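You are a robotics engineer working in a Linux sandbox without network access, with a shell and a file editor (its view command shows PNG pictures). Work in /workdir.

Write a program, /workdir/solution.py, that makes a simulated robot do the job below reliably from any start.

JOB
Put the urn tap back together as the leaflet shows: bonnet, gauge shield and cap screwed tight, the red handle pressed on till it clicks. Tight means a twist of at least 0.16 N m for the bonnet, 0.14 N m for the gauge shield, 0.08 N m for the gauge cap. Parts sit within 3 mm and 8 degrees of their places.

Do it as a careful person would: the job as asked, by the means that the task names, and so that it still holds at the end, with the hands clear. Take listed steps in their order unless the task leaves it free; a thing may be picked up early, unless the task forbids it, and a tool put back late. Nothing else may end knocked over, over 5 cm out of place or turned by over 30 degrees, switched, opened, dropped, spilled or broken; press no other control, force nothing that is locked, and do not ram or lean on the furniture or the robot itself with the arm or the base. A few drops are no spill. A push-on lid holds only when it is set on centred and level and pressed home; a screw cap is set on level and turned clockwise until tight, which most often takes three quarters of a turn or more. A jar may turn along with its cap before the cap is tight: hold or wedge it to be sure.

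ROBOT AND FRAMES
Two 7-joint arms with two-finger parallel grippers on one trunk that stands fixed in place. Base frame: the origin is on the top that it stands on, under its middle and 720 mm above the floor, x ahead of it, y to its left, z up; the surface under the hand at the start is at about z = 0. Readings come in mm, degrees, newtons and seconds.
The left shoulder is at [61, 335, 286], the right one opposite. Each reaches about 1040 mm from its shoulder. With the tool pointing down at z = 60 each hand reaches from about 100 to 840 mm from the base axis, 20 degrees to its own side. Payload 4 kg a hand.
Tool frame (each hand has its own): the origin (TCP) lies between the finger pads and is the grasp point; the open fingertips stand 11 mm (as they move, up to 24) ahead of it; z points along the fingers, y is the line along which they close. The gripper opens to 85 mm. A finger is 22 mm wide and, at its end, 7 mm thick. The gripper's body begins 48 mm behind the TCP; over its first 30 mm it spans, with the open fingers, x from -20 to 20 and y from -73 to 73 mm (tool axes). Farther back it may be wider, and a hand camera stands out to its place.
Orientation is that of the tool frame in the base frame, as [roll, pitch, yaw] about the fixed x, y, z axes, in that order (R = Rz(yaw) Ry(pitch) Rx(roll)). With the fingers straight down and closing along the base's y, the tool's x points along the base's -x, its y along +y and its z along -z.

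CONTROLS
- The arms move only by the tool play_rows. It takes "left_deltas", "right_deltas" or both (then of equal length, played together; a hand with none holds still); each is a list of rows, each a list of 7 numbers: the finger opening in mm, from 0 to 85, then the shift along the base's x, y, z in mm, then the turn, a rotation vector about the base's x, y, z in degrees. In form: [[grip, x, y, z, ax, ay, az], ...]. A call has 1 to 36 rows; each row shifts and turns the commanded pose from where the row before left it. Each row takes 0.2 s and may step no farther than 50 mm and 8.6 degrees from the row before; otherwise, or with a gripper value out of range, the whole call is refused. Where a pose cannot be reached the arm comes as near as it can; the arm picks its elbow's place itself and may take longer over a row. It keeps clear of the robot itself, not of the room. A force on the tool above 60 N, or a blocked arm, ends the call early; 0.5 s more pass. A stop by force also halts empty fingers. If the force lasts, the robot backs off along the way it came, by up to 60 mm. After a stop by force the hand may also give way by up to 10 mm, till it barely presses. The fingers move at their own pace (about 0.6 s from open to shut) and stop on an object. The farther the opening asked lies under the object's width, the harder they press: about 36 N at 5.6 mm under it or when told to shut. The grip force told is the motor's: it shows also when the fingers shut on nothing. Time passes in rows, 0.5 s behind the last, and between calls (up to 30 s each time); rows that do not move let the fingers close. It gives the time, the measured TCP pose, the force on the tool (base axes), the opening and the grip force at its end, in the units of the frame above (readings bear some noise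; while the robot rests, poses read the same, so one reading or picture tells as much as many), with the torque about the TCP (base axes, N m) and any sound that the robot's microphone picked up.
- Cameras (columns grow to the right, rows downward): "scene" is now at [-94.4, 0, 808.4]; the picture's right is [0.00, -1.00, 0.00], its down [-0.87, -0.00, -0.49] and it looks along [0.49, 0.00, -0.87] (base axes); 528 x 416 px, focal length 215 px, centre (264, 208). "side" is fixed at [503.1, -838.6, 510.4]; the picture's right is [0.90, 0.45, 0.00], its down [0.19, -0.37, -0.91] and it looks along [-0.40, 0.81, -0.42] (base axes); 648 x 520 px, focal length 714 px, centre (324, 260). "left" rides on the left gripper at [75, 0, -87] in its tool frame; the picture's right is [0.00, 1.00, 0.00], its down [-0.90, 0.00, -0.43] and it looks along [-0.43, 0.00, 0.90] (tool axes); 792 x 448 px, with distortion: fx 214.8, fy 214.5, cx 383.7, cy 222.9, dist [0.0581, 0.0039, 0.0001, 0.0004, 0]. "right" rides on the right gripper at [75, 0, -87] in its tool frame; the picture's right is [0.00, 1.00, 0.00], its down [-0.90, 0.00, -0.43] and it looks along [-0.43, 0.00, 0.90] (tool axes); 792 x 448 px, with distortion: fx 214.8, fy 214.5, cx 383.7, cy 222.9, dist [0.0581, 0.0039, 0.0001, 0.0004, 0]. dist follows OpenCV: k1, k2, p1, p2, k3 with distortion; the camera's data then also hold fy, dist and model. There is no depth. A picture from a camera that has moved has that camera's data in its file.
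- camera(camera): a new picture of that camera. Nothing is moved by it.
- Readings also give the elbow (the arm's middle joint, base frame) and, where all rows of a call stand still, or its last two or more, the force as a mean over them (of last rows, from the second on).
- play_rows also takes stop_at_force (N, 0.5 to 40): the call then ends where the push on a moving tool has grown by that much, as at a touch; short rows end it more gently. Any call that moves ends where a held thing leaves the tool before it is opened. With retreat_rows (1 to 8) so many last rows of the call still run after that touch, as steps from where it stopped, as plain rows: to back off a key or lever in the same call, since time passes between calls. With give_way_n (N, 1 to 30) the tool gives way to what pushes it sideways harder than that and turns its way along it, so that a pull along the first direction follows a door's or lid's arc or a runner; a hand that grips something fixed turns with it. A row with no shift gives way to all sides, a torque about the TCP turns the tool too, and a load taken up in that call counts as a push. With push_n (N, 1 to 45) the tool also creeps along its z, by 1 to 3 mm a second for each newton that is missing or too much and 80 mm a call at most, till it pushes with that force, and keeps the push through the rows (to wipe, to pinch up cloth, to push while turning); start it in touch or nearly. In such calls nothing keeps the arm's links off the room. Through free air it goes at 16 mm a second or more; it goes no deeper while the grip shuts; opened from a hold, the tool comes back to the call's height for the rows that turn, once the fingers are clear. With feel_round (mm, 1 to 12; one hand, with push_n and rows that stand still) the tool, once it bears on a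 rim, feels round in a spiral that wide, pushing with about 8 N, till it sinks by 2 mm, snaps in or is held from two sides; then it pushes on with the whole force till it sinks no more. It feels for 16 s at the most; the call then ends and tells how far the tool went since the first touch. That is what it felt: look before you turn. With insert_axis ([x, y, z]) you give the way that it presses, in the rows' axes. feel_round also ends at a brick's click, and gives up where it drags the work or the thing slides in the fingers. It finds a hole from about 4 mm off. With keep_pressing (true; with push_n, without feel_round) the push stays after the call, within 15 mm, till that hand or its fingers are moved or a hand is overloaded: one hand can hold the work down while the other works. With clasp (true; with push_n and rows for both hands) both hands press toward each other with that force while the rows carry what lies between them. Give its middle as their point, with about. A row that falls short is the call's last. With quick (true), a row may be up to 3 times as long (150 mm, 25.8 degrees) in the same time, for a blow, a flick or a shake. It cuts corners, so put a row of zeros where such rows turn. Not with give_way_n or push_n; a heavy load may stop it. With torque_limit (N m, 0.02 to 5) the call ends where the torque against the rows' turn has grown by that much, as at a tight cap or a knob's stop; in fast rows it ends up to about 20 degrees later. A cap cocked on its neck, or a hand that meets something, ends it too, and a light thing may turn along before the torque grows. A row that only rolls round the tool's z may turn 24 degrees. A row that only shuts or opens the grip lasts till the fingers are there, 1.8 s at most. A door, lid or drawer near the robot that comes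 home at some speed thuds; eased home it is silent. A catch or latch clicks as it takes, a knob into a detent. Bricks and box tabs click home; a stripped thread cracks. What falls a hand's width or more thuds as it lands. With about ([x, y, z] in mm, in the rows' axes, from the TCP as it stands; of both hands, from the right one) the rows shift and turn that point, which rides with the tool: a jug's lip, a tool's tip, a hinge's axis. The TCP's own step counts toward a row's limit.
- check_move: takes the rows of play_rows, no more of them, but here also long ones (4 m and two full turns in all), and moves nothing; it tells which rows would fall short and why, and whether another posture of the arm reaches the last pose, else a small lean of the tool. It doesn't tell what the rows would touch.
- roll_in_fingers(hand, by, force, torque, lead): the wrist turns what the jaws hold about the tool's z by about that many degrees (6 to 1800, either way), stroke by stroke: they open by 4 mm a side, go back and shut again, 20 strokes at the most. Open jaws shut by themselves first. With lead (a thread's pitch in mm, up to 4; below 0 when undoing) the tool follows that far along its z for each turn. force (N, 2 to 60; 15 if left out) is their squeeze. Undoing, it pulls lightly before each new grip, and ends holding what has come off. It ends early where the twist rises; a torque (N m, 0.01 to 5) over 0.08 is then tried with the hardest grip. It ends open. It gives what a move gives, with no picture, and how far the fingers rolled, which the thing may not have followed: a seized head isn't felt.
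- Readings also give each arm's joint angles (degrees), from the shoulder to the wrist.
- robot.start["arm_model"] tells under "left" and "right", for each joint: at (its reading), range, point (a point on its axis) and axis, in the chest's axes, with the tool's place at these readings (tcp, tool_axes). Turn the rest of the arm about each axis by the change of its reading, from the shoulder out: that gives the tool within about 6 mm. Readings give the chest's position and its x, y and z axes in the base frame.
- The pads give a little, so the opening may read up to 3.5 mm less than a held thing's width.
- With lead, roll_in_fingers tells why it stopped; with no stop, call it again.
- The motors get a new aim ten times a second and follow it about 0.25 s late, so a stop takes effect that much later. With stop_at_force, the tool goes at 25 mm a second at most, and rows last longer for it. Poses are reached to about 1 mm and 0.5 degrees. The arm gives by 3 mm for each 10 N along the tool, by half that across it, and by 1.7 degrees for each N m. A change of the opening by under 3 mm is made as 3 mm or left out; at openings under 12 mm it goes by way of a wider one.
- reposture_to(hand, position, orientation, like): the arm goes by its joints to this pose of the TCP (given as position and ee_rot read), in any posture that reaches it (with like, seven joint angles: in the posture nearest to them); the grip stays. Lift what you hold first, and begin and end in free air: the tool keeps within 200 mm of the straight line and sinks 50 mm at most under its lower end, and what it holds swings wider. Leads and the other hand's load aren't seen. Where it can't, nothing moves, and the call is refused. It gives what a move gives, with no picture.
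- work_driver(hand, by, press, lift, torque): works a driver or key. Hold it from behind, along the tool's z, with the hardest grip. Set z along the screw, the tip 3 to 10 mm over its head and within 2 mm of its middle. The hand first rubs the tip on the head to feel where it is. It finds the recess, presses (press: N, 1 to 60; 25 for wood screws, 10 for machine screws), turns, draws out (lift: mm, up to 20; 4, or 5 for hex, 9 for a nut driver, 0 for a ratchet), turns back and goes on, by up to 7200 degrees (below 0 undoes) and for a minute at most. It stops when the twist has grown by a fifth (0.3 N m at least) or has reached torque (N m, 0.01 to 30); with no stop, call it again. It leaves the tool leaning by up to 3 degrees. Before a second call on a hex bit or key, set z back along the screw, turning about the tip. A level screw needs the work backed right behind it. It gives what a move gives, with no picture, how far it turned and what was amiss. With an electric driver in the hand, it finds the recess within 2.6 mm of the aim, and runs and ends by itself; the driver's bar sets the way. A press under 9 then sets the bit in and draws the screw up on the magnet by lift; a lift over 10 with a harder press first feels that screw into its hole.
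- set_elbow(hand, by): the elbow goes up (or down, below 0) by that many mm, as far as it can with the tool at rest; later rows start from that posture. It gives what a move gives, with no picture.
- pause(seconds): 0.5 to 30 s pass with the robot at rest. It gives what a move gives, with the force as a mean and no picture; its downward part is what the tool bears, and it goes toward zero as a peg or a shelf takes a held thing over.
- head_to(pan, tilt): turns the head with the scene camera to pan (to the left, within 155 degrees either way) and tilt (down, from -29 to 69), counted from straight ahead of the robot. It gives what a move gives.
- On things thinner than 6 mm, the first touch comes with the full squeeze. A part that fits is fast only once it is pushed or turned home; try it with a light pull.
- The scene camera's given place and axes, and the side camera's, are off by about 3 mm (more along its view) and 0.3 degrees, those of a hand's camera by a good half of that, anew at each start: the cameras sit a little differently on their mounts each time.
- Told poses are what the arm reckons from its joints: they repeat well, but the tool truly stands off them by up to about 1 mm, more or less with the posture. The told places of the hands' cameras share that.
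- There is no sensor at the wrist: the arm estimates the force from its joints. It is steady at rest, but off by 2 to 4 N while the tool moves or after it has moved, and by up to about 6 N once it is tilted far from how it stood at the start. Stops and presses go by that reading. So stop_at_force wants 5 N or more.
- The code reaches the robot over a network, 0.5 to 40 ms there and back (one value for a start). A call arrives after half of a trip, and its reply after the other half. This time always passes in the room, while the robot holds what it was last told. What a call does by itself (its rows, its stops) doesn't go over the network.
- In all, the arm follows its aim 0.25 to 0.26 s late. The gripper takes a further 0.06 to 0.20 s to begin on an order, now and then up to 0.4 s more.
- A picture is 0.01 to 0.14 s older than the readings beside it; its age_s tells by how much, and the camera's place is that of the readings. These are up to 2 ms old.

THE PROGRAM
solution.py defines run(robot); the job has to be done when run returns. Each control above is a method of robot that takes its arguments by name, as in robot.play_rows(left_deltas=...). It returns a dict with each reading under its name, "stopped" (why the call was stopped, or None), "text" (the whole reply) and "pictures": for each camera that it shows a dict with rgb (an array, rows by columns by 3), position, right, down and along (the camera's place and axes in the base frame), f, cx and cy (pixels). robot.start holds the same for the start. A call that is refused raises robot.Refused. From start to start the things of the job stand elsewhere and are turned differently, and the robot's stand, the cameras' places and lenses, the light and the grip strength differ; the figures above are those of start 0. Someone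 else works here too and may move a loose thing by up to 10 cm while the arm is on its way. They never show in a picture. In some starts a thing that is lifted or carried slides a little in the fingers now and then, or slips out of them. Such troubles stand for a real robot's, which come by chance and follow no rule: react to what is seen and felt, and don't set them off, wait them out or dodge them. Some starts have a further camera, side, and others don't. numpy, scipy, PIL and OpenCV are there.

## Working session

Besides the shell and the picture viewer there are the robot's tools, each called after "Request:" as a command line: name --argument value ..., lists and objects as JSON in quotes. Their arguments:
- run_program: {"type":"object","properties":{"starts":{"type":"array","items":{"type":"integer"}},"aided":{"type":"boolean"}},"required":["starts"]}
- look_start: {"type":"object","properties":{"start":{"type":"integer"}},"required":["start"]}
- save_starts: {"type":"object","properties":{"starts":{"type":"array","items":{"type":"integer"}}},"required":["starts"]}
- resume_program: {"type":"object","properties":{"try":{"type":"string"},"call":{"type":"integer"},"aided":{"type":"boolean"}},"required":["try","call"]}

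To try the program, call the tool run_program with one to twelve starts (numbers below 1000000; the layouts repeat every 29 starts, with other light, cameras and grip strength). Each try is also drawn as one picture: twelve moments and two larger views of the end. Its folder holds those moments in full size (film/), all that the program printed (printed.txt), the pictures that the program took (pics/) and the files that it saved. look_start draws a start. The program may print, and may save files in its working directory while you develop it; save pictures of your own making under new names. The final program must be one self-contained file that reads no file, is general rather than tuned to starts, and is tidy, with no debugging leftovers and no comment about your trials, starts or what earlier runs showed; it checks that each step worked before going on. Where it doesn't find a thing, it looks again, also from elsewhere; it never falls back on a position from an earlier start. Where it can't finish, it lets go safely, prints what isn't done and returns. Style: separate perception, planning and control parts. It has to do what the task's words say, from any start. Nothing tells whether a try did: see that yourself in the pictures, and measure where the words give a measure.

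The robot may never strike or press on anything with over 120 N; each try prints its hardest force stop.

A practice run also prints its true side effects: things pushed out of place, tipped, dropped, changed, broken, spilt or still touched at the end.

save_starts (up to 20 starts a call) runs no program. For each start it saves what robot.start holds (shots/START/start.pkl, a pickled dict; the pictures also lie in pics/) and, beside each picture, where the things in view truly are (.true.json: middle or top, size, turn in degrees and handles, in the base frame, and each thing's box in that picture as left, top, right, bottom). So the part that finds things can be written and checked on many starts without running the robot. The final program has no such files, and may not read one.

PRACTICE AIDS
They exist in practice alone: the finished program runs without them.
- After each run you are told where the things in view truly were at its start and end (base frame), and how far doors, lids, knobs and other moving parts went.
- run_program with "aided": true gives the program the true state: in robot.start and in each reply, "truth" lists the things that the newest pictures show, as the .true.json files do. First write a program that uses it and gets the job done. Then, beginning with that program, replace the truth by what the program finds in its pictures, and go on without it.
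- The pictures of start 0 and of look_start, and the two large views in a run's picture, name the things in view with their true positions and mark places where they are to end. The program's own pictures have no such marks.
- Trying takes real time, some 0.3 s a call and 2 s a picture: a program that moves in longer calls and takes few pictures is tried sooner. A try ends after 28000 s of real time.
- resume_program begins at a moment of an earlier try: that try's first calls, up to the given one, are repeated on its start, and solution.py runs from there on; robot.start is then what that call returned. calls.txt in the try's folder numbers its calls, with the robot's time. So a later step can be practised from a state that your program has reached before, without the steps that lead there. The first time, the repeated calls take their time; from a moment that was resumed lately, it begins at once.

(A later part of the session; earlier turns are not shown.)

View /workdir/v/a.png

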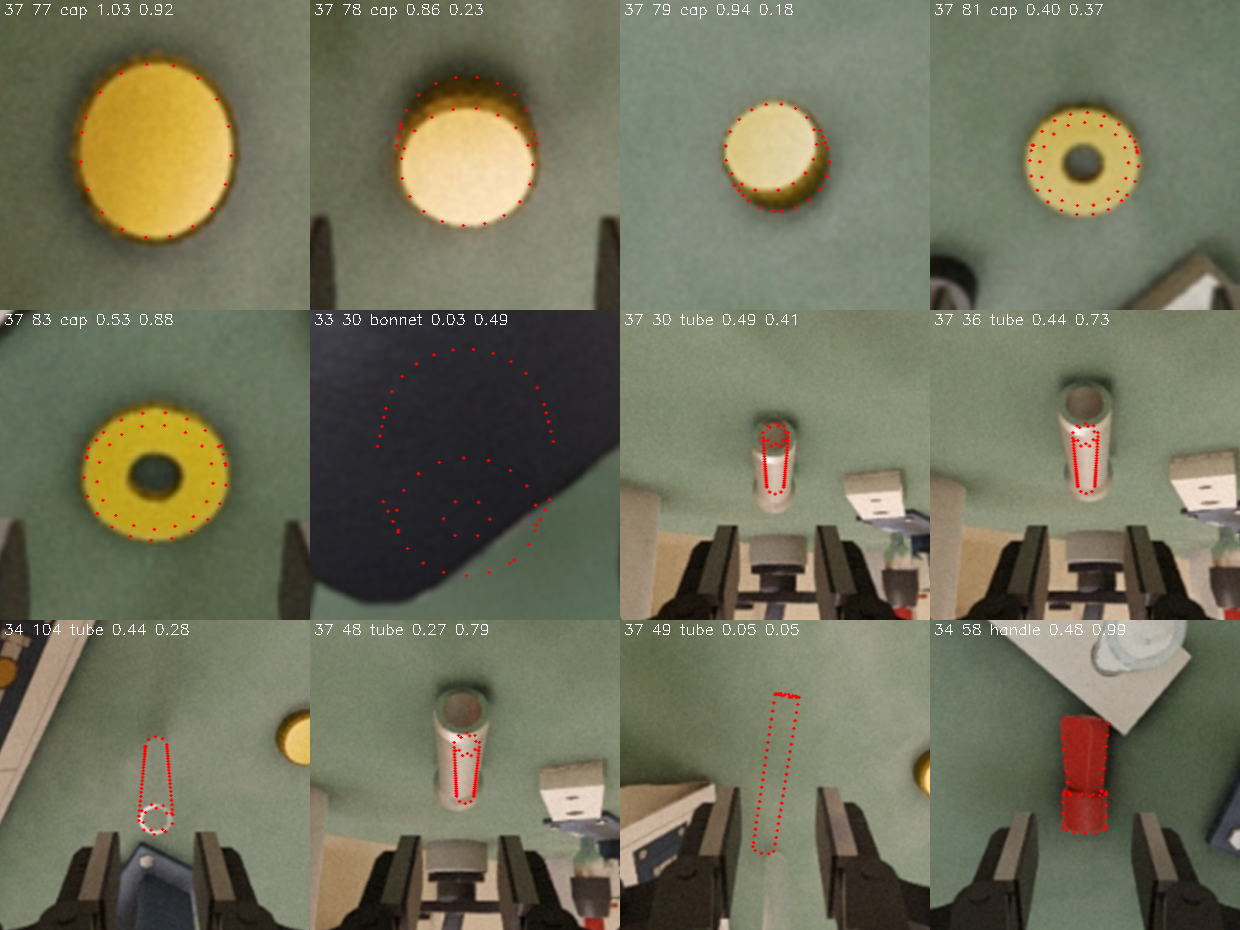

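```bash
cd /workdir && wc -l src/*.py && cat src/a_geometry.py src/b_shapes.py src/c_models.py
```

```text
  119 src/a_geometry.py
  153 src/b_shapes.py
  178 src/c_models.py
  106 src/d_view.py
   96 src/e_fit.py
   82 src/f_colour.py
  292 src/g_find.py
  106 src/h_kin.py
  239 src/i_plan.py
  183 src/m_arm.py
  310 src/p_job.py
 1864 total
"""Reassemble the urn tap with a two-armed robot, in the order of its leaflet.

Lengths are in mm, angles in degrees, places in the robot's base frame unless said otherwise.
Sections: geometry and models, perception, planning, control, the job.
"""
from contextlib import suppress
from copy import copy
from dataclasses import dataclass, field
from functools import reduce
from itertools import chain, cycle, islice, product
from types import SimpleNamespace

import cv2
import numpy as np
from scipy import ndimage
from scipy.spatial.transform import Rotation

# ======================================================================================
# Geometry
# ======================================================================================

HANDS = ("left", "right")
X, Y, Z = np.eye(3)
LEVEL = X + Y


def unit(v):
    v = np.asarray(v, float)
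    return v / np.maximum(np.linalg.norm(v, axis=-1, keepdims=True), 1e-12)


def turn(axis, degrees):
    """Rotation matrix about an axis."""
    return Rotation.from_rotvec(unit(axis) * np.radians(degrees)).as_matrix()


def heading(degrees):
    """Level unit vector."""
    return np.array([np.cos(np.radians(degrees)), np.sin(np.radians(degrees)), 0.0])


def bearing(v):
    return np.degrees(np.arctan2(v[1], v[0]))


def wrap(degrees, period=360.0):
    return (degrees + period / 2) % period - period / 2


def level_distance(a, b):
    return np.linalg.norm((a - b) * LEVEL, axis=-1)


def angle_between(a, b):
    return np.degrees(np.arccos(np.clip(unit(a) @ unit(b), -1, 1)))


def swing(a, b):
    """The shortest rotation that takes direction a to direction b."""
    axis = np.cross(a, b)
    if np.linalg.norm(axis) < 1e-9:
        axis = np.cross(a, X if abs(a[0]) < 0.9 else Y)
    return turn(axis, angle_between(a, b))


@dataclass(frozen=True)
class Pose:
    """A frame: origin p, and axes as the columns of R."""
    p: np.ndarray
    R: np.ndarray = field(default_factory=lambda: np.eye(3))

    def __matmul__(self, other):
        return Pose(self.p + self.R @ other.p, self.R @ other.R)

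    def inverse(self):
        return Pose(-self.R.T @ self.p, self.R.T)

    def apply(self, points):
        return np.asarray(points, float) @ self.R.T + self.p

    def local(self, points):
        return (np.asarray(points, float) - self.p) @ self.R

    def shifted(self, by):
        return Pose(self.p + by, self.R)

    def turned(self, R, about=None):
        about = self.p if about is None else about
        return Pose(about + R @ (self.p - about), R @ self.R)

    def toward(self, other, share):
        """The pose that far along the straight way to another."""
        spin = Rotation.from_matrix(other.R @ self.R.T).as_rotvec()
        return Pose(self.p + share * (other.p - self.p), Rotation.from_rotvec(share * spin).as_matrix() @ self.R)

    def gap(self, other):
        """Distance and angle to another pose."""
        return np.linalg.norm(other.p - self.p), np.degrees(Rotation.from_matrix(other.R @ self.R.T).magnitude())

    def at_height(self, z):
        return Pose(self.p * LEVEL + z * Z, self.R)

    def backed(self, by):
        """The pose drawn back along its own z."""
        return self.shifted(-by * self.axis)

    @property
    def axis(self):
        return self.R[:, 2]


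def at(x=0.0, y=0.0, z=0.0, R=np.eye(3)):
    return Pose(np.array([x, y, z], float), R)


def tool_down(yaw):
    """Tool axes with the fingers straight down and the hand's camera on the side that yaw names."""
    return np.column_stack([heading(yaw), heading(yaw - 90), -Z])


# ======================================================================================
# Shapes
# ======================================================================================


def line_samples(a, b, spacing):
    """Points along a straight edge, with their tangents."""
    a, b = np.asarray(a, float), np.asarray(b, float)
    n = max(int(np.linalg.norm(b - a) / spacing), 1)
    return a + (np.arange(n)[:, None] + 0.5) / n * (b - a), np.tile(unit(b - a), (n, 1))


def ring_samples(radius, height, spacing):
    """Points round a circle about z, with their tangents."""
    a = np.linspace(0, 2 * np.pi, max(int(2 * np.pi * radius / spacing), 12), endpoint=False)
    return (np.column_stack([radius * np.cos(a), radius * np.sin(a), np.full(len(a), height)]),
            np.column_stack([-np.sin(a), np.cos(a), 0 * a]))


def joined(samples):
    return tuple(np.concatenate(column) for column in zip(*samples))


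def box_distance(beyond):
    """Distance from a box, given how far points lie beyond it in each direction; below 0 inside."""
    return np.linalg.norm(np.maximum(beyond, 0), axis=-1) + np.minimum(beyond.max(-1), 0)


class Lathe:
    """A body turned about z. Outline and bore are lists of (height, radius), from below."""

    def __init__(self, outline, bore=(), rings=None, sides=True):
        self.outline = np.array(outline, float)
        self.bore = np.array(bore, float).reshape(-1, 2)
        ends = self.outline[[0, -1], 0]
        self.rings = rings or list(outline) + [(h, r) for h, r in bore if h in ends]
        self.sides = sides

    def radius(self, height):
        return np.interp(height, *self.outline.T, left=-1, right=-1)

    def inside(self, points):
        r, h = np.hypot(points[..., 0], points[..., 1]), points[..., 2]
        solid = r < self.radius(h)
        return solid & (r > np.interp(h, *self.bore.T, left=-1, right=-1)) if len(self.bore) else solid

    def distance(self, points):
        """From points to the cylinder that encloses it."""
        h = points[..., 2]
        return box_distance(np.stack([np.hypot(points[..., 0], points[..., 1]) - self.outline[:, 1].max(),
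                                      np.maximum(self.outline[0, 0] - h, h - self.outline[-1, 0])], -1))

    def edges(self, eye, spacing):
        """The sharp rings, and the lines where the side turns away from an eye."""
        samples = [ring_samples(r, h, spacing) for h, r in self.rings]
        for (h0, r0), (h1, r1) in zip(self.outline, self.outline[1:]):
            if self.sides and h1 - h0 > spacing:
                cosine = (r0 + (r1 - r0) / (h1 - h0) * (eye[2] - h0)) / max(np.hypot(*eye[:2]), 1e-6)
                for side in (-1, 1) if abs(cosine) < 1 else ():
                    out = heading(bearing(eye) + side * np.degrees(np.arccos(cosine)))
                    samples.append(line_samples(r0 * out + h0 * Z, r1 * out + h1 * Z, spacing))
        return joined(samples)

    def hulls(self):
        """Convex pieces, each as its corner points."""
        around = np.array([heading(a) for a in range(0, 360, 20)])
        return [np.vstack([r0 * around + h0 * Z, r1 * around + h1 * Z])
                for (h0, r0), (h1, r1) in zip(self.outline, self.outline[1:]) if h1 > h0]


class Block:
    """A box from corner low to corner high; its width along x may flare toward the top."""

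    def __init__(self, low, high, flare=0.0):
        self.low, self.high, self.flare = np.array(low, float), np.array(high, float), flare
        self.corners = np.array([[x + side * flare * top, y, z] for side, x in ((-1, low[0]), (1, high[0]))
                                 for y in (low[1], high[1]) for top, z in enumerate((low[2], high[2]))], float)

    def inside(self, points):
        more = self.flare * (points[..., 2:] - self.low[2]) / (self.high[2] - self.low[2]) * X
        return ((points > self.low - more) & (points < self.high + more)).all(-1)

    def distance(self, points):
        return box_distance(np.maximum(self.corners.min(0) - points, points - self.corners.max(0)))

    def skin(self, spacing):
        """Points that cover its faces."""
        grid = np.stack(np.meshgrid(*[np.linspace(a, b, int(np.ceil((b - a) / spacing)) + 1)
                                      for a, b in zip(self.low, self.high)]), -1).reshape(-1, 3)
        return grid[((grid == self.low) | (grid == self.high)).any(1)]

    def edges(self, eye, spacing):
        return joined(line_samples(self.corners[i], self.corners[i | bit], spacing)
                      for i in range(8) for bit in (1, 2, 4) if not i & bit)

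    def hulls(self):
        return [self.corners]


class Shape:
    """A thing made of pieces, each with its pose. Plain pieces hide edges but show none."""

    def __init__(self, *pieces, plain=(), spacing=1.2):
        def posed(group):
            return [piece if isinstance(piece, tuple) else (piece, at()) for piece in group]
        self.drawn, self.spacing, self.filters = posed(pieces), spacing, []
        self.pieces = self.drawn + posed(plain)
        self.hulls = [pose.apply(hull) for piece, pose in self.pieces for hull in piece.hulls()]
        self.corners = np.vstack(self.hulls)

    def inside(self, points):
        return np.any([piece.inside(pose.local(points)) for piece, pose in self.pieces], axis=0)

    def distance(self, points):
        return np.min([piece.distance(pose.local(points)) for piece, pose in self.pieces], axis=0)

    def placed(self, pose):
        """Its convex pieces when it has this pose."""
        return [pose.apply(hull) for hull in self.hulls]

    def hides(self, points, eye):
        """Whether the thing stands between points and an eye."""
        steps = np.concatenate([np.arange(0.7, 12, 1.2), np.arange(12, 130, 2.5)])
        return self.inside(points[:, None] + unit(eye - points)[:, None] * steps[:, None]).any(1)

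    def only(self, wanted):
        """The same shape, showing only the edge points for which wanted(points, eye) holds."""
        shape = copy(self)
        shape.filters = self.filters + [wanted]
        return shape

    def finer(self):
        """The same shape with twice as many edge points, for a close look."""
        shape = copy(self)
        shape.spacing = self.spacing / 2
        return shape

    def behind(self, other, pose):
        """The same shape, less the edges that another one hides, whose pose is given in this one's frame."""
        return self.only(lambda points, eye: ~other.hides(pose.local(points), pose.local(eye)))

    def edges(self, eye):
        """Points and tangents of the edges that an eye sees."""
        samples = []
        for piece, pose in self.drawn:
            points, tangents = piece.edges(pose.local(eye), self.spacing)
            samples.append((pose.apply(points), tangents @ pose.R.T))
        points, tangents = joined(samples)
        for wanted in self.filters + [lambda points, eye: ~self.hides(points, eye)]:
            kept = wanted(points, eye)
            points, tangents = points[kept], tangents[kept]
        return points, tangents


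# ======================================================================================
# Models of the tap, its parts and the robot
# ======================================================================================


def ring(radius, low, high, bore=None):
    """An upright cylinder of which only the top face gives sharp edges."""
    return Lathe([(low, radius), (high, radius)], [(high - 26, bore), (high, bore)] if bore else (),
                 rings=[(high, r) for r in (radius, bore) if r], sides=False)


@dataclass
class Kind:
    """What is known of a thing beforehand. Its frame has the origin in the middle of its underside."""
    label: str
    shape: Shape
    colour: str
    grip: float = 0.0  # the fingertips' height on it when it is taken from straight above
    waists: tuple = ()  # the heights at which it can be taken in any other way, the best first
    squeeze: float = 0.0  # the opening to ask for
    dip: float = 0.0  # how far its axis slopes when it lies
    two_ended: bool = False  # either end may be up
    soft: bool = False  # it gives between the fingers
    level: float = 99.0  # its colour is looked for no higher than this

    def __post_init__(self):
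        corners = self.shape.corners
        self.height = corners[:, 2].max()
        self.middle = self.height / 2 * Z
        self.round = all(isinstance(piece, Lathe) for piece, _ in self.shape.pieces)
        self.long = np.ptp(corners, axis=0).max() > 45

    def girth(self, height):
        """Across it at a height."""
        return 2 * self.shape.corners[abs(self.shape.corners[:, 2] - height) < 9, 0].max(
            initial=self.shape.pieces[0][0].radius(height))

    @property
    def width(self):
        """Across it where it is taken from straight above."""
        return self.girth(self.waists[0]) if self.round else 2 * self.shape.pieces[1][0].high[1]

    def resting(self, tilt, place=(0, 0), yaw=0.0):
        """Its pose on the table, upright (0), lying (90) or upside down (180), with its middle over a place."""
        R = turn(Z, yaw) @ turn(Y, tilt + self.dip * (tilt == 90)) @ turn(Z, 90 * (tilt == 90))
        return Pose(np.array([*(place[:2] - (R @ self.middle)[:2]), -(self.shape.corners @ R[2]).min()]), R)


WIDE_RIM, NARROW_RIM, NARROW_X = 72.0, 90.0, 67.9  # the tap's frame stands under its wide socket, x along the pipe

TAP = Kind("tap body", Shape(
    Block([-33.9, -33.4, 0], [135, 33.4, 6.5]), Block([106.5, -19.5, 7], [117.3, 19.5, 71.5]),
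    ring(15.3, 40, WIDE_RIM, 12.1), (ring(11.9, 40, NARROW_RIM, 8.1), at(NARROW_X)),
    *[(ring(4.7, 6, 12), at(x, y)) for x in (-24.1, 126.8) for y in (-25, 25)],
    plain=[(Lathe([(0, 11), (105, 11)]), at(z=48, R=turn(Y, 90))), Block([96, -16, 32], [106, 16, 64]),
           Lathe([(18, 8), (40, 8)])], spacing=2.0), "navy", level=6)
BLOCK = Kind("draining block", Shape(Block([-50, -20, 0], [50, 20, 18]), (ring(4.2, 6, 18), at(-25)),
                                     (ring(7.5, 6, 18), at(25)), spacing=2.0), "white")
TUBE_IN_BLOCK = at(25, 0, 4)

PARTS = dict(
    bonnet=Kind("bonnet", Shape(Lathe(
        [(0, 20.2), (23, 20.3), (41.5, 14)], [(0, 16.5), (14, 16.5), (28, 4.6), (41.5, 4.6)],
        rings=[(0, 20.2), (0, 16.5), (41.5, 14), (41.5, 4.6)])), "black", grip=8, waists=(14,), squeeze=30),
    cap=Kind("gauge cap", Shape(Lathe(
        [(0, 15.7), (13.5, 15.7), (15, 14.2)], [(0, 12.8), (11, 12.8)], rings=[(0, 15.7), (0, 12.8), (15, 14.2)])),
        "yellow", grip=3, waists=(9,)),
    cup=Kind("seat cup", Shape(Lathe([(0, 8.5), (3, 10.6), (22, 10.6)], [(6, 4.8), (22, 4.8)])),
             "blue", grip=14, waists=(16,), squeeze=16.5, soft=True),
    handle=Kind("tap handle", Shape(Lathe([(0, 10), (16.2, 10)], [(0, 5), (12, 5)]),
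                                    Block([-6.9, -4.7, 16.2], [6.9, 4.7, 49.4], 3.7)), "red", grip=20, waists=(12, 42), dip=8.7),
    seal=Kind("gauge seal", Shape(Lathe([(0, 7), (8, 7)], [(0, 3), (8, 3)]), spacing=0.8),
              "orange", grip=4, waists=(6,), squeeze=8, two_ended=True, soft=True),
    stem=Kind("valve stem", Shape(Lathe(
        [(0, 3.1), (2, 4), (14, 4), (14, 7.9), (17.3, 7.9), (17.3, 4), (50.7, 4), (52.5, 3.1)],
        rings=[(0, 3.1), (14, 7.9), (17.3, 7.9), (17.3, 4), (52.3, 3.3)])), "green", grip=30, waists=(38,), dip=6.7, level=12),
    tube=Kind("sight tube", Shape(Lathe([(0, 7), (100, 7)], [(0, 5.3), (100, 5.3)])),
              "glass", grip=76, waists=(85, 50), squeeze=10, two_ended=True),
    shield=Kind("gauge shield", Shape(Lathe(
        [(0, 15.8), (14, 15.8), (14, 11.8), (96, 11.8)], [(0, 12.5), (10, 12.5), (10, 8.5), (96, 8.5)])),
        "metal", grip=76, waists=(81, 55, 7), dip=2.8),
    spring=Kind("valve spring", Shape(Lathe([(0, 7.2), (16, 7.2)], [(0, 5.3), (16, 5.3)])),
                "metal", grip=4, waists=(10,), squeeze=8, two_ended=True),
)


@dataclass(frozen=True)
class Step:
    """One picture of the leaflet: a part, its place along the pipe, and the heights of its underside on its way in."""
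    part: str
    x: float
    meets: float  # where it first has to fit into or over something
    rests: float  # where it is let go, or its thread begins
    home: float  # where it ends
    over: str = ""  # the part that it has to fit first; otherwise that is the socket
    centred: float = 0.0  # where it has to be over the socket's middle, if that differs
    torque: float = 0.0  # the twist that it is screwed down with, N m
    clicks: bool = False
    slack: float = 3.0  # how far above its place it may seem to be in a picture
    sunk: bool = False  # it ends out of the light, deep in its socket

    @property
    def clears(self):
        """The height of what stands in its place before it."""
        return step_of(self.over).home + PARTS[self.over].height if self.over else self.meets


STEPS = (Step("cup", 0, WIDE_RIM, 58.5, 57.5),
         Step("stem", 0, 79.5, 66, 65.5, over="cup", slack=3.5),
         Step("spring", 0, 118, 85, 83, over="stem", slack=5),
         Step("bonnet", 0, 80.5, 69.5, 64.3, over="stem", centred=73, torque=0.3),
         Step("handle", 0, 118, 109, 106, over="stem", clicks=True, slack=6),
         Step("seal", NARROW_X, NARROW_RIM, 86.3, 66, sunk=True),
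         Step("tube", NARROW_X, NARROW_RIM, 74.3, 74, slack=7),
         Step("shield", NARROW_X, 165, 88, 82, over="tube", centred=94, torque=0.3),
         Step("cap", NARROW_X, 178, 177, 172, over="shield", torque=0.2))


def step_of(name):
    return next(step for step in STEPS if step.part == name)


MAST = Shape(Lathe([(0, 50), (45, 50)]), Lathe([(45, 38), (85, 38)]), Block([-105, -27, 85], [77, 27, 105]),
             (Lathe([(0, 18), (660, 18)]), at(z=105, R=turn(Y, -14))))
ARM_FOOT = Shape(Lathe([(0, 48), (290, 48)]))

CAMERA_OFFSET, PAD_HALF = 75.0, 11.0  # along the tool's x
HAND_BODY = np.vstack(
    [block.skin(14) for block in (Block([20, -17, -116], [99, 17, -78]), Block([-64, -25, -119], [-38, 25, -76]),
                                  Block([-45, -48, -174], [79, 48, -141]))]
    + [ring_samples(44 if z > -170 else 54, z, 22)[0] for z in range(-95, -370, -22)])
FINGER_EDGES = np.array([
    [[10.32, 48.62, 8.04], [9.83, 42.35, 8.48]], [[8.15, 42.65, 10.84], [-4.46, 42.65, 11.04]],
    [[-11.2, 42.65, 5.08], [-11.26, 42.65, -23.98]], [[10.17, 49.48, 2.24], [11.1, 48.51, 7.34]],
    [[6.67, 55.95, -21.04], [6.93, 55.62, -5.07]], [[16.74, 33.31, -62.78], [16.71, 40.26, -54.6]],
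    [[9.62, 14.66, -48.32], [9.47, 7.72, -48.25]], [[9.65, 6.94, -48.6], [9.55, 0.95, -50.16]],
    [[6.19, 66.94, -32.74], [6.69, 60.49, -30.93]], [[-12.43, 62.28, -39.45], [-12.41, 60.82, -50.65]],
    [[7.62, 22.65, -53.93], [7.76, 20.14, -51.74]], [[7.53, 19.47, -51.19], [7.52, 16.09, -49.72]],
    [[11.52, 72.04, -56.12], [11.49, 74.04, -40.6]]])


def fingertips(opening):
    """How far the fingertips stand ahead of the TCP."""
    return np.sqrt(57.5 ** 2 - (37 - (85.4 - opening) / 2) ** 2) - 33


def finger_blocks(opening):
    """Pads, knuckles and links of both fingers, in the tool frame."""
    tip, y = fingertips(opening), opening / 2
    one = [([-PAD_HALF, y, tip - 8], [PAD_HALF, y + 8, tip]), ([-PAD_HALF, y, tip - 38], [PAD_HALF, y + 13, tip - 8]),
           ([-20, y, tip - 58], [20, y + 32, tip - 38]), ([-20, 0, -95], [20, max(y + 32, 64), tip - 58])]
    return [Block(low, high) for low, high in one] + [
        Block([low[0], -high[1], low[2]], [high[0], -low[1], high[2]]) for low, high in one]


def hand_points(opening, load=None):
    """Points all over a hand and what it holds, in the tool frame."""
    points = [HAND_BODY] + [block.skin(8 if block.high[0] < 20 else 14) for block in finger_blocks(opening)]
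    if load:
        points.append(load.pose.apply(load.kind.shape.corners[::2]))
    return np.vstack(points)


@dataclass
class Load:
    """A part in a hand, with its pose in the tool frame."""
    name: str
    pose: Pose

    @property
    def kind(self):
        return PARTS[self.name]


class Trouble(Exception):
    """Something did not go as planned."""
```

```bash
cd /workdir && cat src/d_view.py src/e_fit.py src/f_colour.py
```

```text
# ======================================================================================
# Perception
# ======================================================================================


class View:
    """A picture with the pinhole camera that took it."""

    def __init__(self, picture, pose=None):
        self.rgb = np.asarray(picture["rgb"], np.uint8)
        self.pose = pose or self.told_pose(picture)
        self.focal = np.array([picture["f"], picture.get("fy", picture["f"])], float)
        self.centre = np.array([picture["cx"], picture["cy"]], float) - 0.5
        self.dist = np.array(picture.get("dist", np.zeros(5)), float)
        self.cache = {}
        self.covered = np.zeros(self.rgb.shape[:2], np.uint8)

    @staticmethod
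    def told_pose(picture):
        axes = np.column_stack([picture["right"], picture["down"], picture["along"]])
        return Pose(np.array(picture["position"], float), Rotation.from_matrix(axes).as_matrix())

    def project(self, points):
        """Pixels of points; those behind the camera or far off its axis land outside the picture."""
        c = self.pose.local(points)
        x, y = np.moveaxis(np.clip(c[..., :2] / np.maximum(c[..., 2:], 1e-3), -4, 4), -1, 0)
        k1, k2, p1, p2, k3 = self.dist
        r2 = x * x + y * y
        grow = 1 + r2 * (k1 + r2 * (k2 + r2 * k3))
        bent = np.stack([x * grow + 2 * p1 * x * y + p2 * (r2 + 2 * x * x),
                         y * grow + 2 * p2 * x * y + p1 * (r2 + 2 * y * y)], -1)
        return np.where(c[..., 2:] > 1, bent * self.focal + self.centre, -1e3)

    def rays(self, pixels):
        matrix = np.array([[self.focal[0], 0, self.centre[0]], [0, self.focal[1], self.centre[1]], [0, 0, 1]])
        flat = cv2.undistortPointsIter(np.asarray(pixels, float).reshape(-1, 1, 2), matrix, self.dist, None, None,
                                       (cv2.TERM_CRITERIA_COUNT, 30, 0))[:, 0]
        return unit(np.column_stack([flat, np.ones(len(flat))]) @ self.pose.R.T)

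    def on_level(self, pixels, z):
        """Where the rays of pixels meet the level z."""
        rays = self.rays(pixels)
        return self.pose.p + rays * (z - self.pose.p[2]) / np.minimum(rays[:, 2:], -1e-3)

    def sees(self, pixels, border=3):
        return ((pixels > border) & (pixels < np.array(self.rgb.shape[1::-1]) - 1 - border)).all(-1)

    def draw(self, mask, hulls):
        """Fill the outlines of convex pieces into a mask."""
        for hull in hulls:
            pixels = self.project(hull)
            pixels = pixels[pixels[:, 0] > -999]
            if len(pixels) > 2:
                cv2.fillConvexPoly(mask, cv2.convexHull(np.round(pixels * 8).astype(np.int32)), 1, shift=3)
        return mask

    def cover(self, hulls):
        """The same view, less what these convex pieces stand in front of."""
        view = copy(self)
        view.covered = self.covered | cv2.dilate(self.draw(np.zeros_like(self.covered), hulls), np.ones((5, 5)))
        return view

    def seen_from(self, frame):
        """The same view, with the camera's pose given in another frame."""
        view = copy(self)
        view.pose = frame.inverse() @ self.pose
        return view

    def open_at(self, pixels):
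        """Whether pixels are in the picture and not covered."""
        inside = self.sees(pixels)
        column, row = np.moveaxis(np.round(pixels * inside[..., None]).astype(int), -1, 0)
        return inside & (self.covered[row, column] == 0)

    def shows(self, points):
        return self.open_at(self.project(points))

    def normals(self, points, tangents):
        """Pixels of edge points, and the edges' normals in the picture."""
        pixels = self.project(points)
        along = unit(self.project(points + 0.2 * tangents) - pixels)
        return pixels, along[:, ::-1] * [1, -1]

    def steepness(self, pixels, normals):
        """How fast the colour changes across edges at pixels (any shape that ends in points by 2)."""
        if "slopes" not in self.cache:
            smooth = cv2.GaussianBlur(self.rgb.astype(np.float32), (0, 0), 0.6)
            self.cache["slopes"] = [cv2.Scharr(smooth, cv2.CV_32F, *order) / 32 for order in ((1, 0), (0, 1))]
        grid = pixels.reshape(-1, len(normals), 2).astype(np.float32)
        dx, dy = (cv2.remap(slope, grid, None, cv2.INTER_CUBIC) for slope in self.cache["slopes"])
        across = np.linalg.norm(dx * normals[:, :1] + dy * normals[:, 1:], axis=-1)
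        along = np.linalg.norm(dx * normals[:, 1:] - dy * normals[:, :1], axis=-1)
        return np.maximum(across - 0.5 * along, 0).reshape(pixels.shape[:-1])

    def nearest_edges(self, pixels, normals, reach):
        """How far along its normal the picture's edge lies from each pixel, and how clear it is (0 to 1)."""
        steps = np.arange(-reach - 0.25, reach + 0.3, 0.25)
        steep = self.steepness(pixels + steps[:, None, None] * normals, normals)
        before, here, after = steep[:-2], steep[1:-1], steep[2:]
        peaks = np.where((here >= before) & (here > after), here, 0)
        best = (np.sqrt(peaks) * np.exp(-0.5 * (steps[1:-1, None] / reach) ** 2)).argmax(0), np.arange(len(pixels))
        bend = np.maximum(2 * here[best] - before[best] - after[best], 1e-6)
        offsets = steps[1:-1][best[0]] + 0.125 * np.clip((after[best] - before[best]) / bend, -1, 1)
        return offsets, np.clip((peaks[best] - 3) / 12, 0, 1)


@dataclass
class Match:
    """A fitted pose, and how well the pictures bear it out."""
    pose: Pose
    score: float = 0.0  # the share of the shape's edges that are seen
    edges: int = 0  # how many edge points were looked for
    colour: float = 0.0  # the share of its silhouette that has its colour
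    footprint: float = 0.0  # how well its patch on the table's map stands out

    @property
    def evidence(self):
        return self.edges * (self.score - 0.35)

    @property
    def convincing(self):
        return self.score > 0.27 and self.colour > 0.25


def fit(shape, guess, views, spread, pivot=np.zeros(3), axes=np.eye(3), reaches=(4, 3, 2, 1.5, 1.2, 1.2)):
    """Move a shape until its edges lie on those in the pictures.

    spread tells how far the guess may be off: three shifts along axes, and three turns about them at the shape's pivot.
    """
    centre, state = guess.apply(pivot), np.zeros(6)
    spread = np.maximum(np.array(spread, float), 1e-3)
    pose, score = guess, 0.0
    for reach in reaches:
        slopes, offsets, clarity = [], [], []
        for view in views:
            points, tangents = shape.edges(pose.local(view.pose.p))
            wanted = view.shows(pose.apply(points))
            if wanted.sum() < 6:
                continue
            points = pose.apply(points[wanted])
            pixels, normals = view.normals(points, tangents[wanted] @ pose.R.T)
            offset, clear = view.nearest_edges(pixels, normals, reach)
            push = np.column_stack([((view.project(points + 0.1 * a) - pixels) * normals).sum(1) / 0.1 for a in axes.T])
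            lever = np.radians((points - pose.apply(pivot)) @ axes)
            slopes.append(np.hstack([push, np.cross(lever, push)]))
            offsets.append(offset)
            clarity.append(clear)
        if not slopes:
            return Match(guess)
        slopes, offsets, clarity = np.vstack(slopes), np.concatenate(offsets), np.concatenate(clarity)
        step, noise = np.zeros(6), 0.25 ** 2 * max(len(offsets) / 25, 1)
        for _ in range(4):
            weights = clarity / (1 + ((offsets - slopes @ step) / max(reach / 3, 0.4)) ** 2) ** 2 / noise
            step = np.linalg.solve(slopes.T @ (slopes * weights[:, None]) + np.diag(spread ** -2),
                                   slopes.T @ (weights * offsets) - state / spread ** 2)
        state += step
        spin = Rotation.from_rotvec(np.radians(axes @ state[3:])).as_matrix()
        pose = guess.turned(spin, centre).shifted(axes @ state[:3])
        score = np.mean((abs(offsets - slopes @ step) < 0.7) * np.minimum(2 * clarity, 1))
    return Match(pose, score, len(offsets))


def shift_search(shape, guesses, views, shifts):
    """The guess, with one of the shifts added, whose edges lie best on those in the pictures."""
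    best, found = -1.0, guesses[0]
    for guess in guesses:
        total, count = np.zeros((2, len(shifts)))
        for view in views:
            points, tangents = (a[::len(a) // 140 + 1] for a in shape.edges(guess.local(view.pose.p)))
            if len(points) < 6:
                continue
            _, normals = view.normals(guess.apply(points), tangents @ guess.R.T)
            pixels = view.project(guess.apply(points) + shifts[:, None])
            shown = view.open_at(pixels)
            total += (np.sqrt(np.minimum(view.steepness(pixels, normals), 16)) * shown).sum(1)
            count += shown.sum(1)
        merit = total / (count + 0.15 * count.max() + 1)
        if merit.max() > best:
            best, found = merit.max(), guess.shifted(shifts[merit.argmax()])
    return found


def level_shifts(reach, step):
    steps = np.arange(-int(reach / step), int(reach / step) + 1) * step
    shifts = np.array([[x, y, 0] for x in steps for y in steps])
    return shifts[np.linalg.norm(shifts, axis=1) <= reach]


def camera_mount(picture, tool):
    """Where a hand's camera sits on its tool, from the outline of the open fingers in its picture."""
    view = View(picture, tool.inverse() @ View.told_pose(picture))
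    edges = joined(line_samples(a * side, b * side, np.linalg.norm(b - a) / 8.5)
                   for a, b in FINGER_EDGES for side in ([1, 1, 1], [1, -1, 1]))
    outline = SimpleNamespace(edges=lambda eye: edges)
    shifts = np.mgrid[-5:6, -5:6, -5:6].reshape(3, -1).T
    _, normals = view.normals(*edges)
    sharp = np.minimum(view.steepness(view.project(edges[0] + shifts[:, None]), normals), 20).mean(1)
    match = fit(outline, at(*shifts[sharp.argmax()]), [view], [3, 3, 3, 0.15, 0.15, 0.15], pivot=view.pose.p,
                reaches=(3, 2, 1.5, 1.5))
    return match.pose.inverse() @ view.pose


def ramp(values, low, high):
    return np.clip((values - low) / (high - low), 0, 1)


def tints(view):
    """Red and blue over green, and lightness, of each pixel: logarithms, counted from those of the green mat."""
    logs = np.log(cv2.GaussianBlur(view.rgb.astype(np.float32), (0, 0), 0.7) + 8)
    tint = np.dstack([logs[..., 0] - logs[..., 1], logs[..., 2] - logs[..., 1], logs[..., 1]])
    sample = tint[::3, ::3].reshape(-1, 3)
    green = -sample[:, :2].mean(1)
    sample = sample[(green > 0.08) & (green < 0.3) & (abs(sample[:, 0] - sample[:, 1]) < 0.35) & (sample[:, 2] > 4.3)]
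    if len(sample) < 50:
        return tint - np.float32([-0.12, -0.18, 4.95])
    counts, *bins = np.histogram2d(sample[:, 0], sample[:, 1], 40, [[-0.5, 0.3]] * 2)
    peak = np.unravel_index(ndimage.gaussian_filter(counts, 1).argmax(), counts.shape)
    near = np.hypot(*(sample[:, :2] - [bins[0][peak[0]], bins[1][peak[1]]]).T) < 0.08
    return tint - np.median(sample[near], 0)


def likeness(view, colour):
    """How well each pixel fits a colour, from 0 to 1."""
    if "tints" not in view.cache:
        view.cache["tints"] = tints(view)
    if colour not in view.cache:
        red, blue, light = np.moveaxis(view.cache["tints"], -1, 0)
        strength, hue = np.hypot(red, blue), np.degrees(np.arctan2(blue, red))
        grey = ramp(np.hypot(red - 0.17, blue - 0.08), 0.22, 0.12) * ramp(strength, 0.06, 0.13)
        if colour in HUES:
            middle, spread, least = HUES[colour]
            like = ramp(abs(wrap(hue - middle)), 1.4 * spread, spread) * ramp(strength, 0.6 * least, least)
        elif colour == "mat":
            like = (strength < 0.09) & (light > -0.7)
        elif colour == "bare":
            wood = (np.hypot(red - 0.36, blue + 0.1) < 0.14) & (abs(light) < 0.6)
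            like = np.maximum(likeness(view, "mat"), cv2.morphologyEx(np.uint8(wood), cv2.MORPH_OPEN, np.ones((9, 9))))
        else:
            like = dict(black=grey * ramp(light, -0.25, -0.55), white=grey * ramp(light, -0.05, 0.15),
                        metal=np.maximum(grey * ramp(light, -1.0, -0.5), ramp(light, 0.25, 0.45) * (strength < 0.35)),
                        glass=ramp(light - cv2.medianBlur(np.uint8(np.clip(light * 100 + 128, 0, 255)), 41) / 100 + 1.28,
                                   0.02, 0.08) * (strength < 0.2))[colour]
        view.cache[colour] = np.float32(like)
    return view.cache[colour]


HUES = dict(blue=(140, 14, 0.35), green=(220, 20, 0.35), red=(4, 13, 0.55), orange=(-40, 14, 0.5),
            yellow=(-70, 11, 0.45), navy=(100, 25, 0.25), rust=(-20, 22, 0.5))  # hue, its spread, least strength


def sampled(view, colour, points):
    """Likeness to a colour where points appear, and whether they do."""
    pixels = view.project(points).astype(np.float32)
    flat = pixels.reshape(-1, pixels.shape[-2], 2)
    shown = cv2.remap(1 - view.covered, flat, None, cv2.INTER_NEAREST).reshape(pixels.shape[:-1]) > 0
    return cv2.remap(likeness(view, colour), flat, None, cv2.INTER_LINEAR).reshape(shown.shape) * shown, shown


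CELL = 2.5
GROUND = np.moveaxis(np.mgrid[-130:650:CELL, -620:720:CELL, 0:1], 0, -1)[:, :, 0]


def cell_of(points):
    """Row and column in a map of the table."""
    cells = np.round((np.asarray(points)[..., :2] - GROUND[0, 0, :2]) / CELL).astype(int)
    return tuple(np.moveaxis(np.clip(cells, 0, np.array(GROUND.shape[:2]) - 1), -1, 0))


def colour_map(views, colour, level):
    """A map of the table: how much the views agree that there is this colour at this height."""
    total, weights = 0.0, 1e-9
    for view in views:
        like, shown = sampled(view, colour, GROUND + level * Z)
        weight = shown * (300 / np.linalg.norm(GROUND - view.pose.p, axis=-1)) ** 4
        total, weights = total + like * weight, weights + weight
    return np.float32(total / weights)


def bare_map(views, level):
    """A map of the table: 1 where some view sees bare table through this height, 0 where none does, a half where unseen."""
    bare, shown = np.any([np.array(sampled(view, "bare", GROUND + level * Z)) > 0.5 for view in views], axis=0)
    return np.float32(np.where(shown, bare, 0.5))
```

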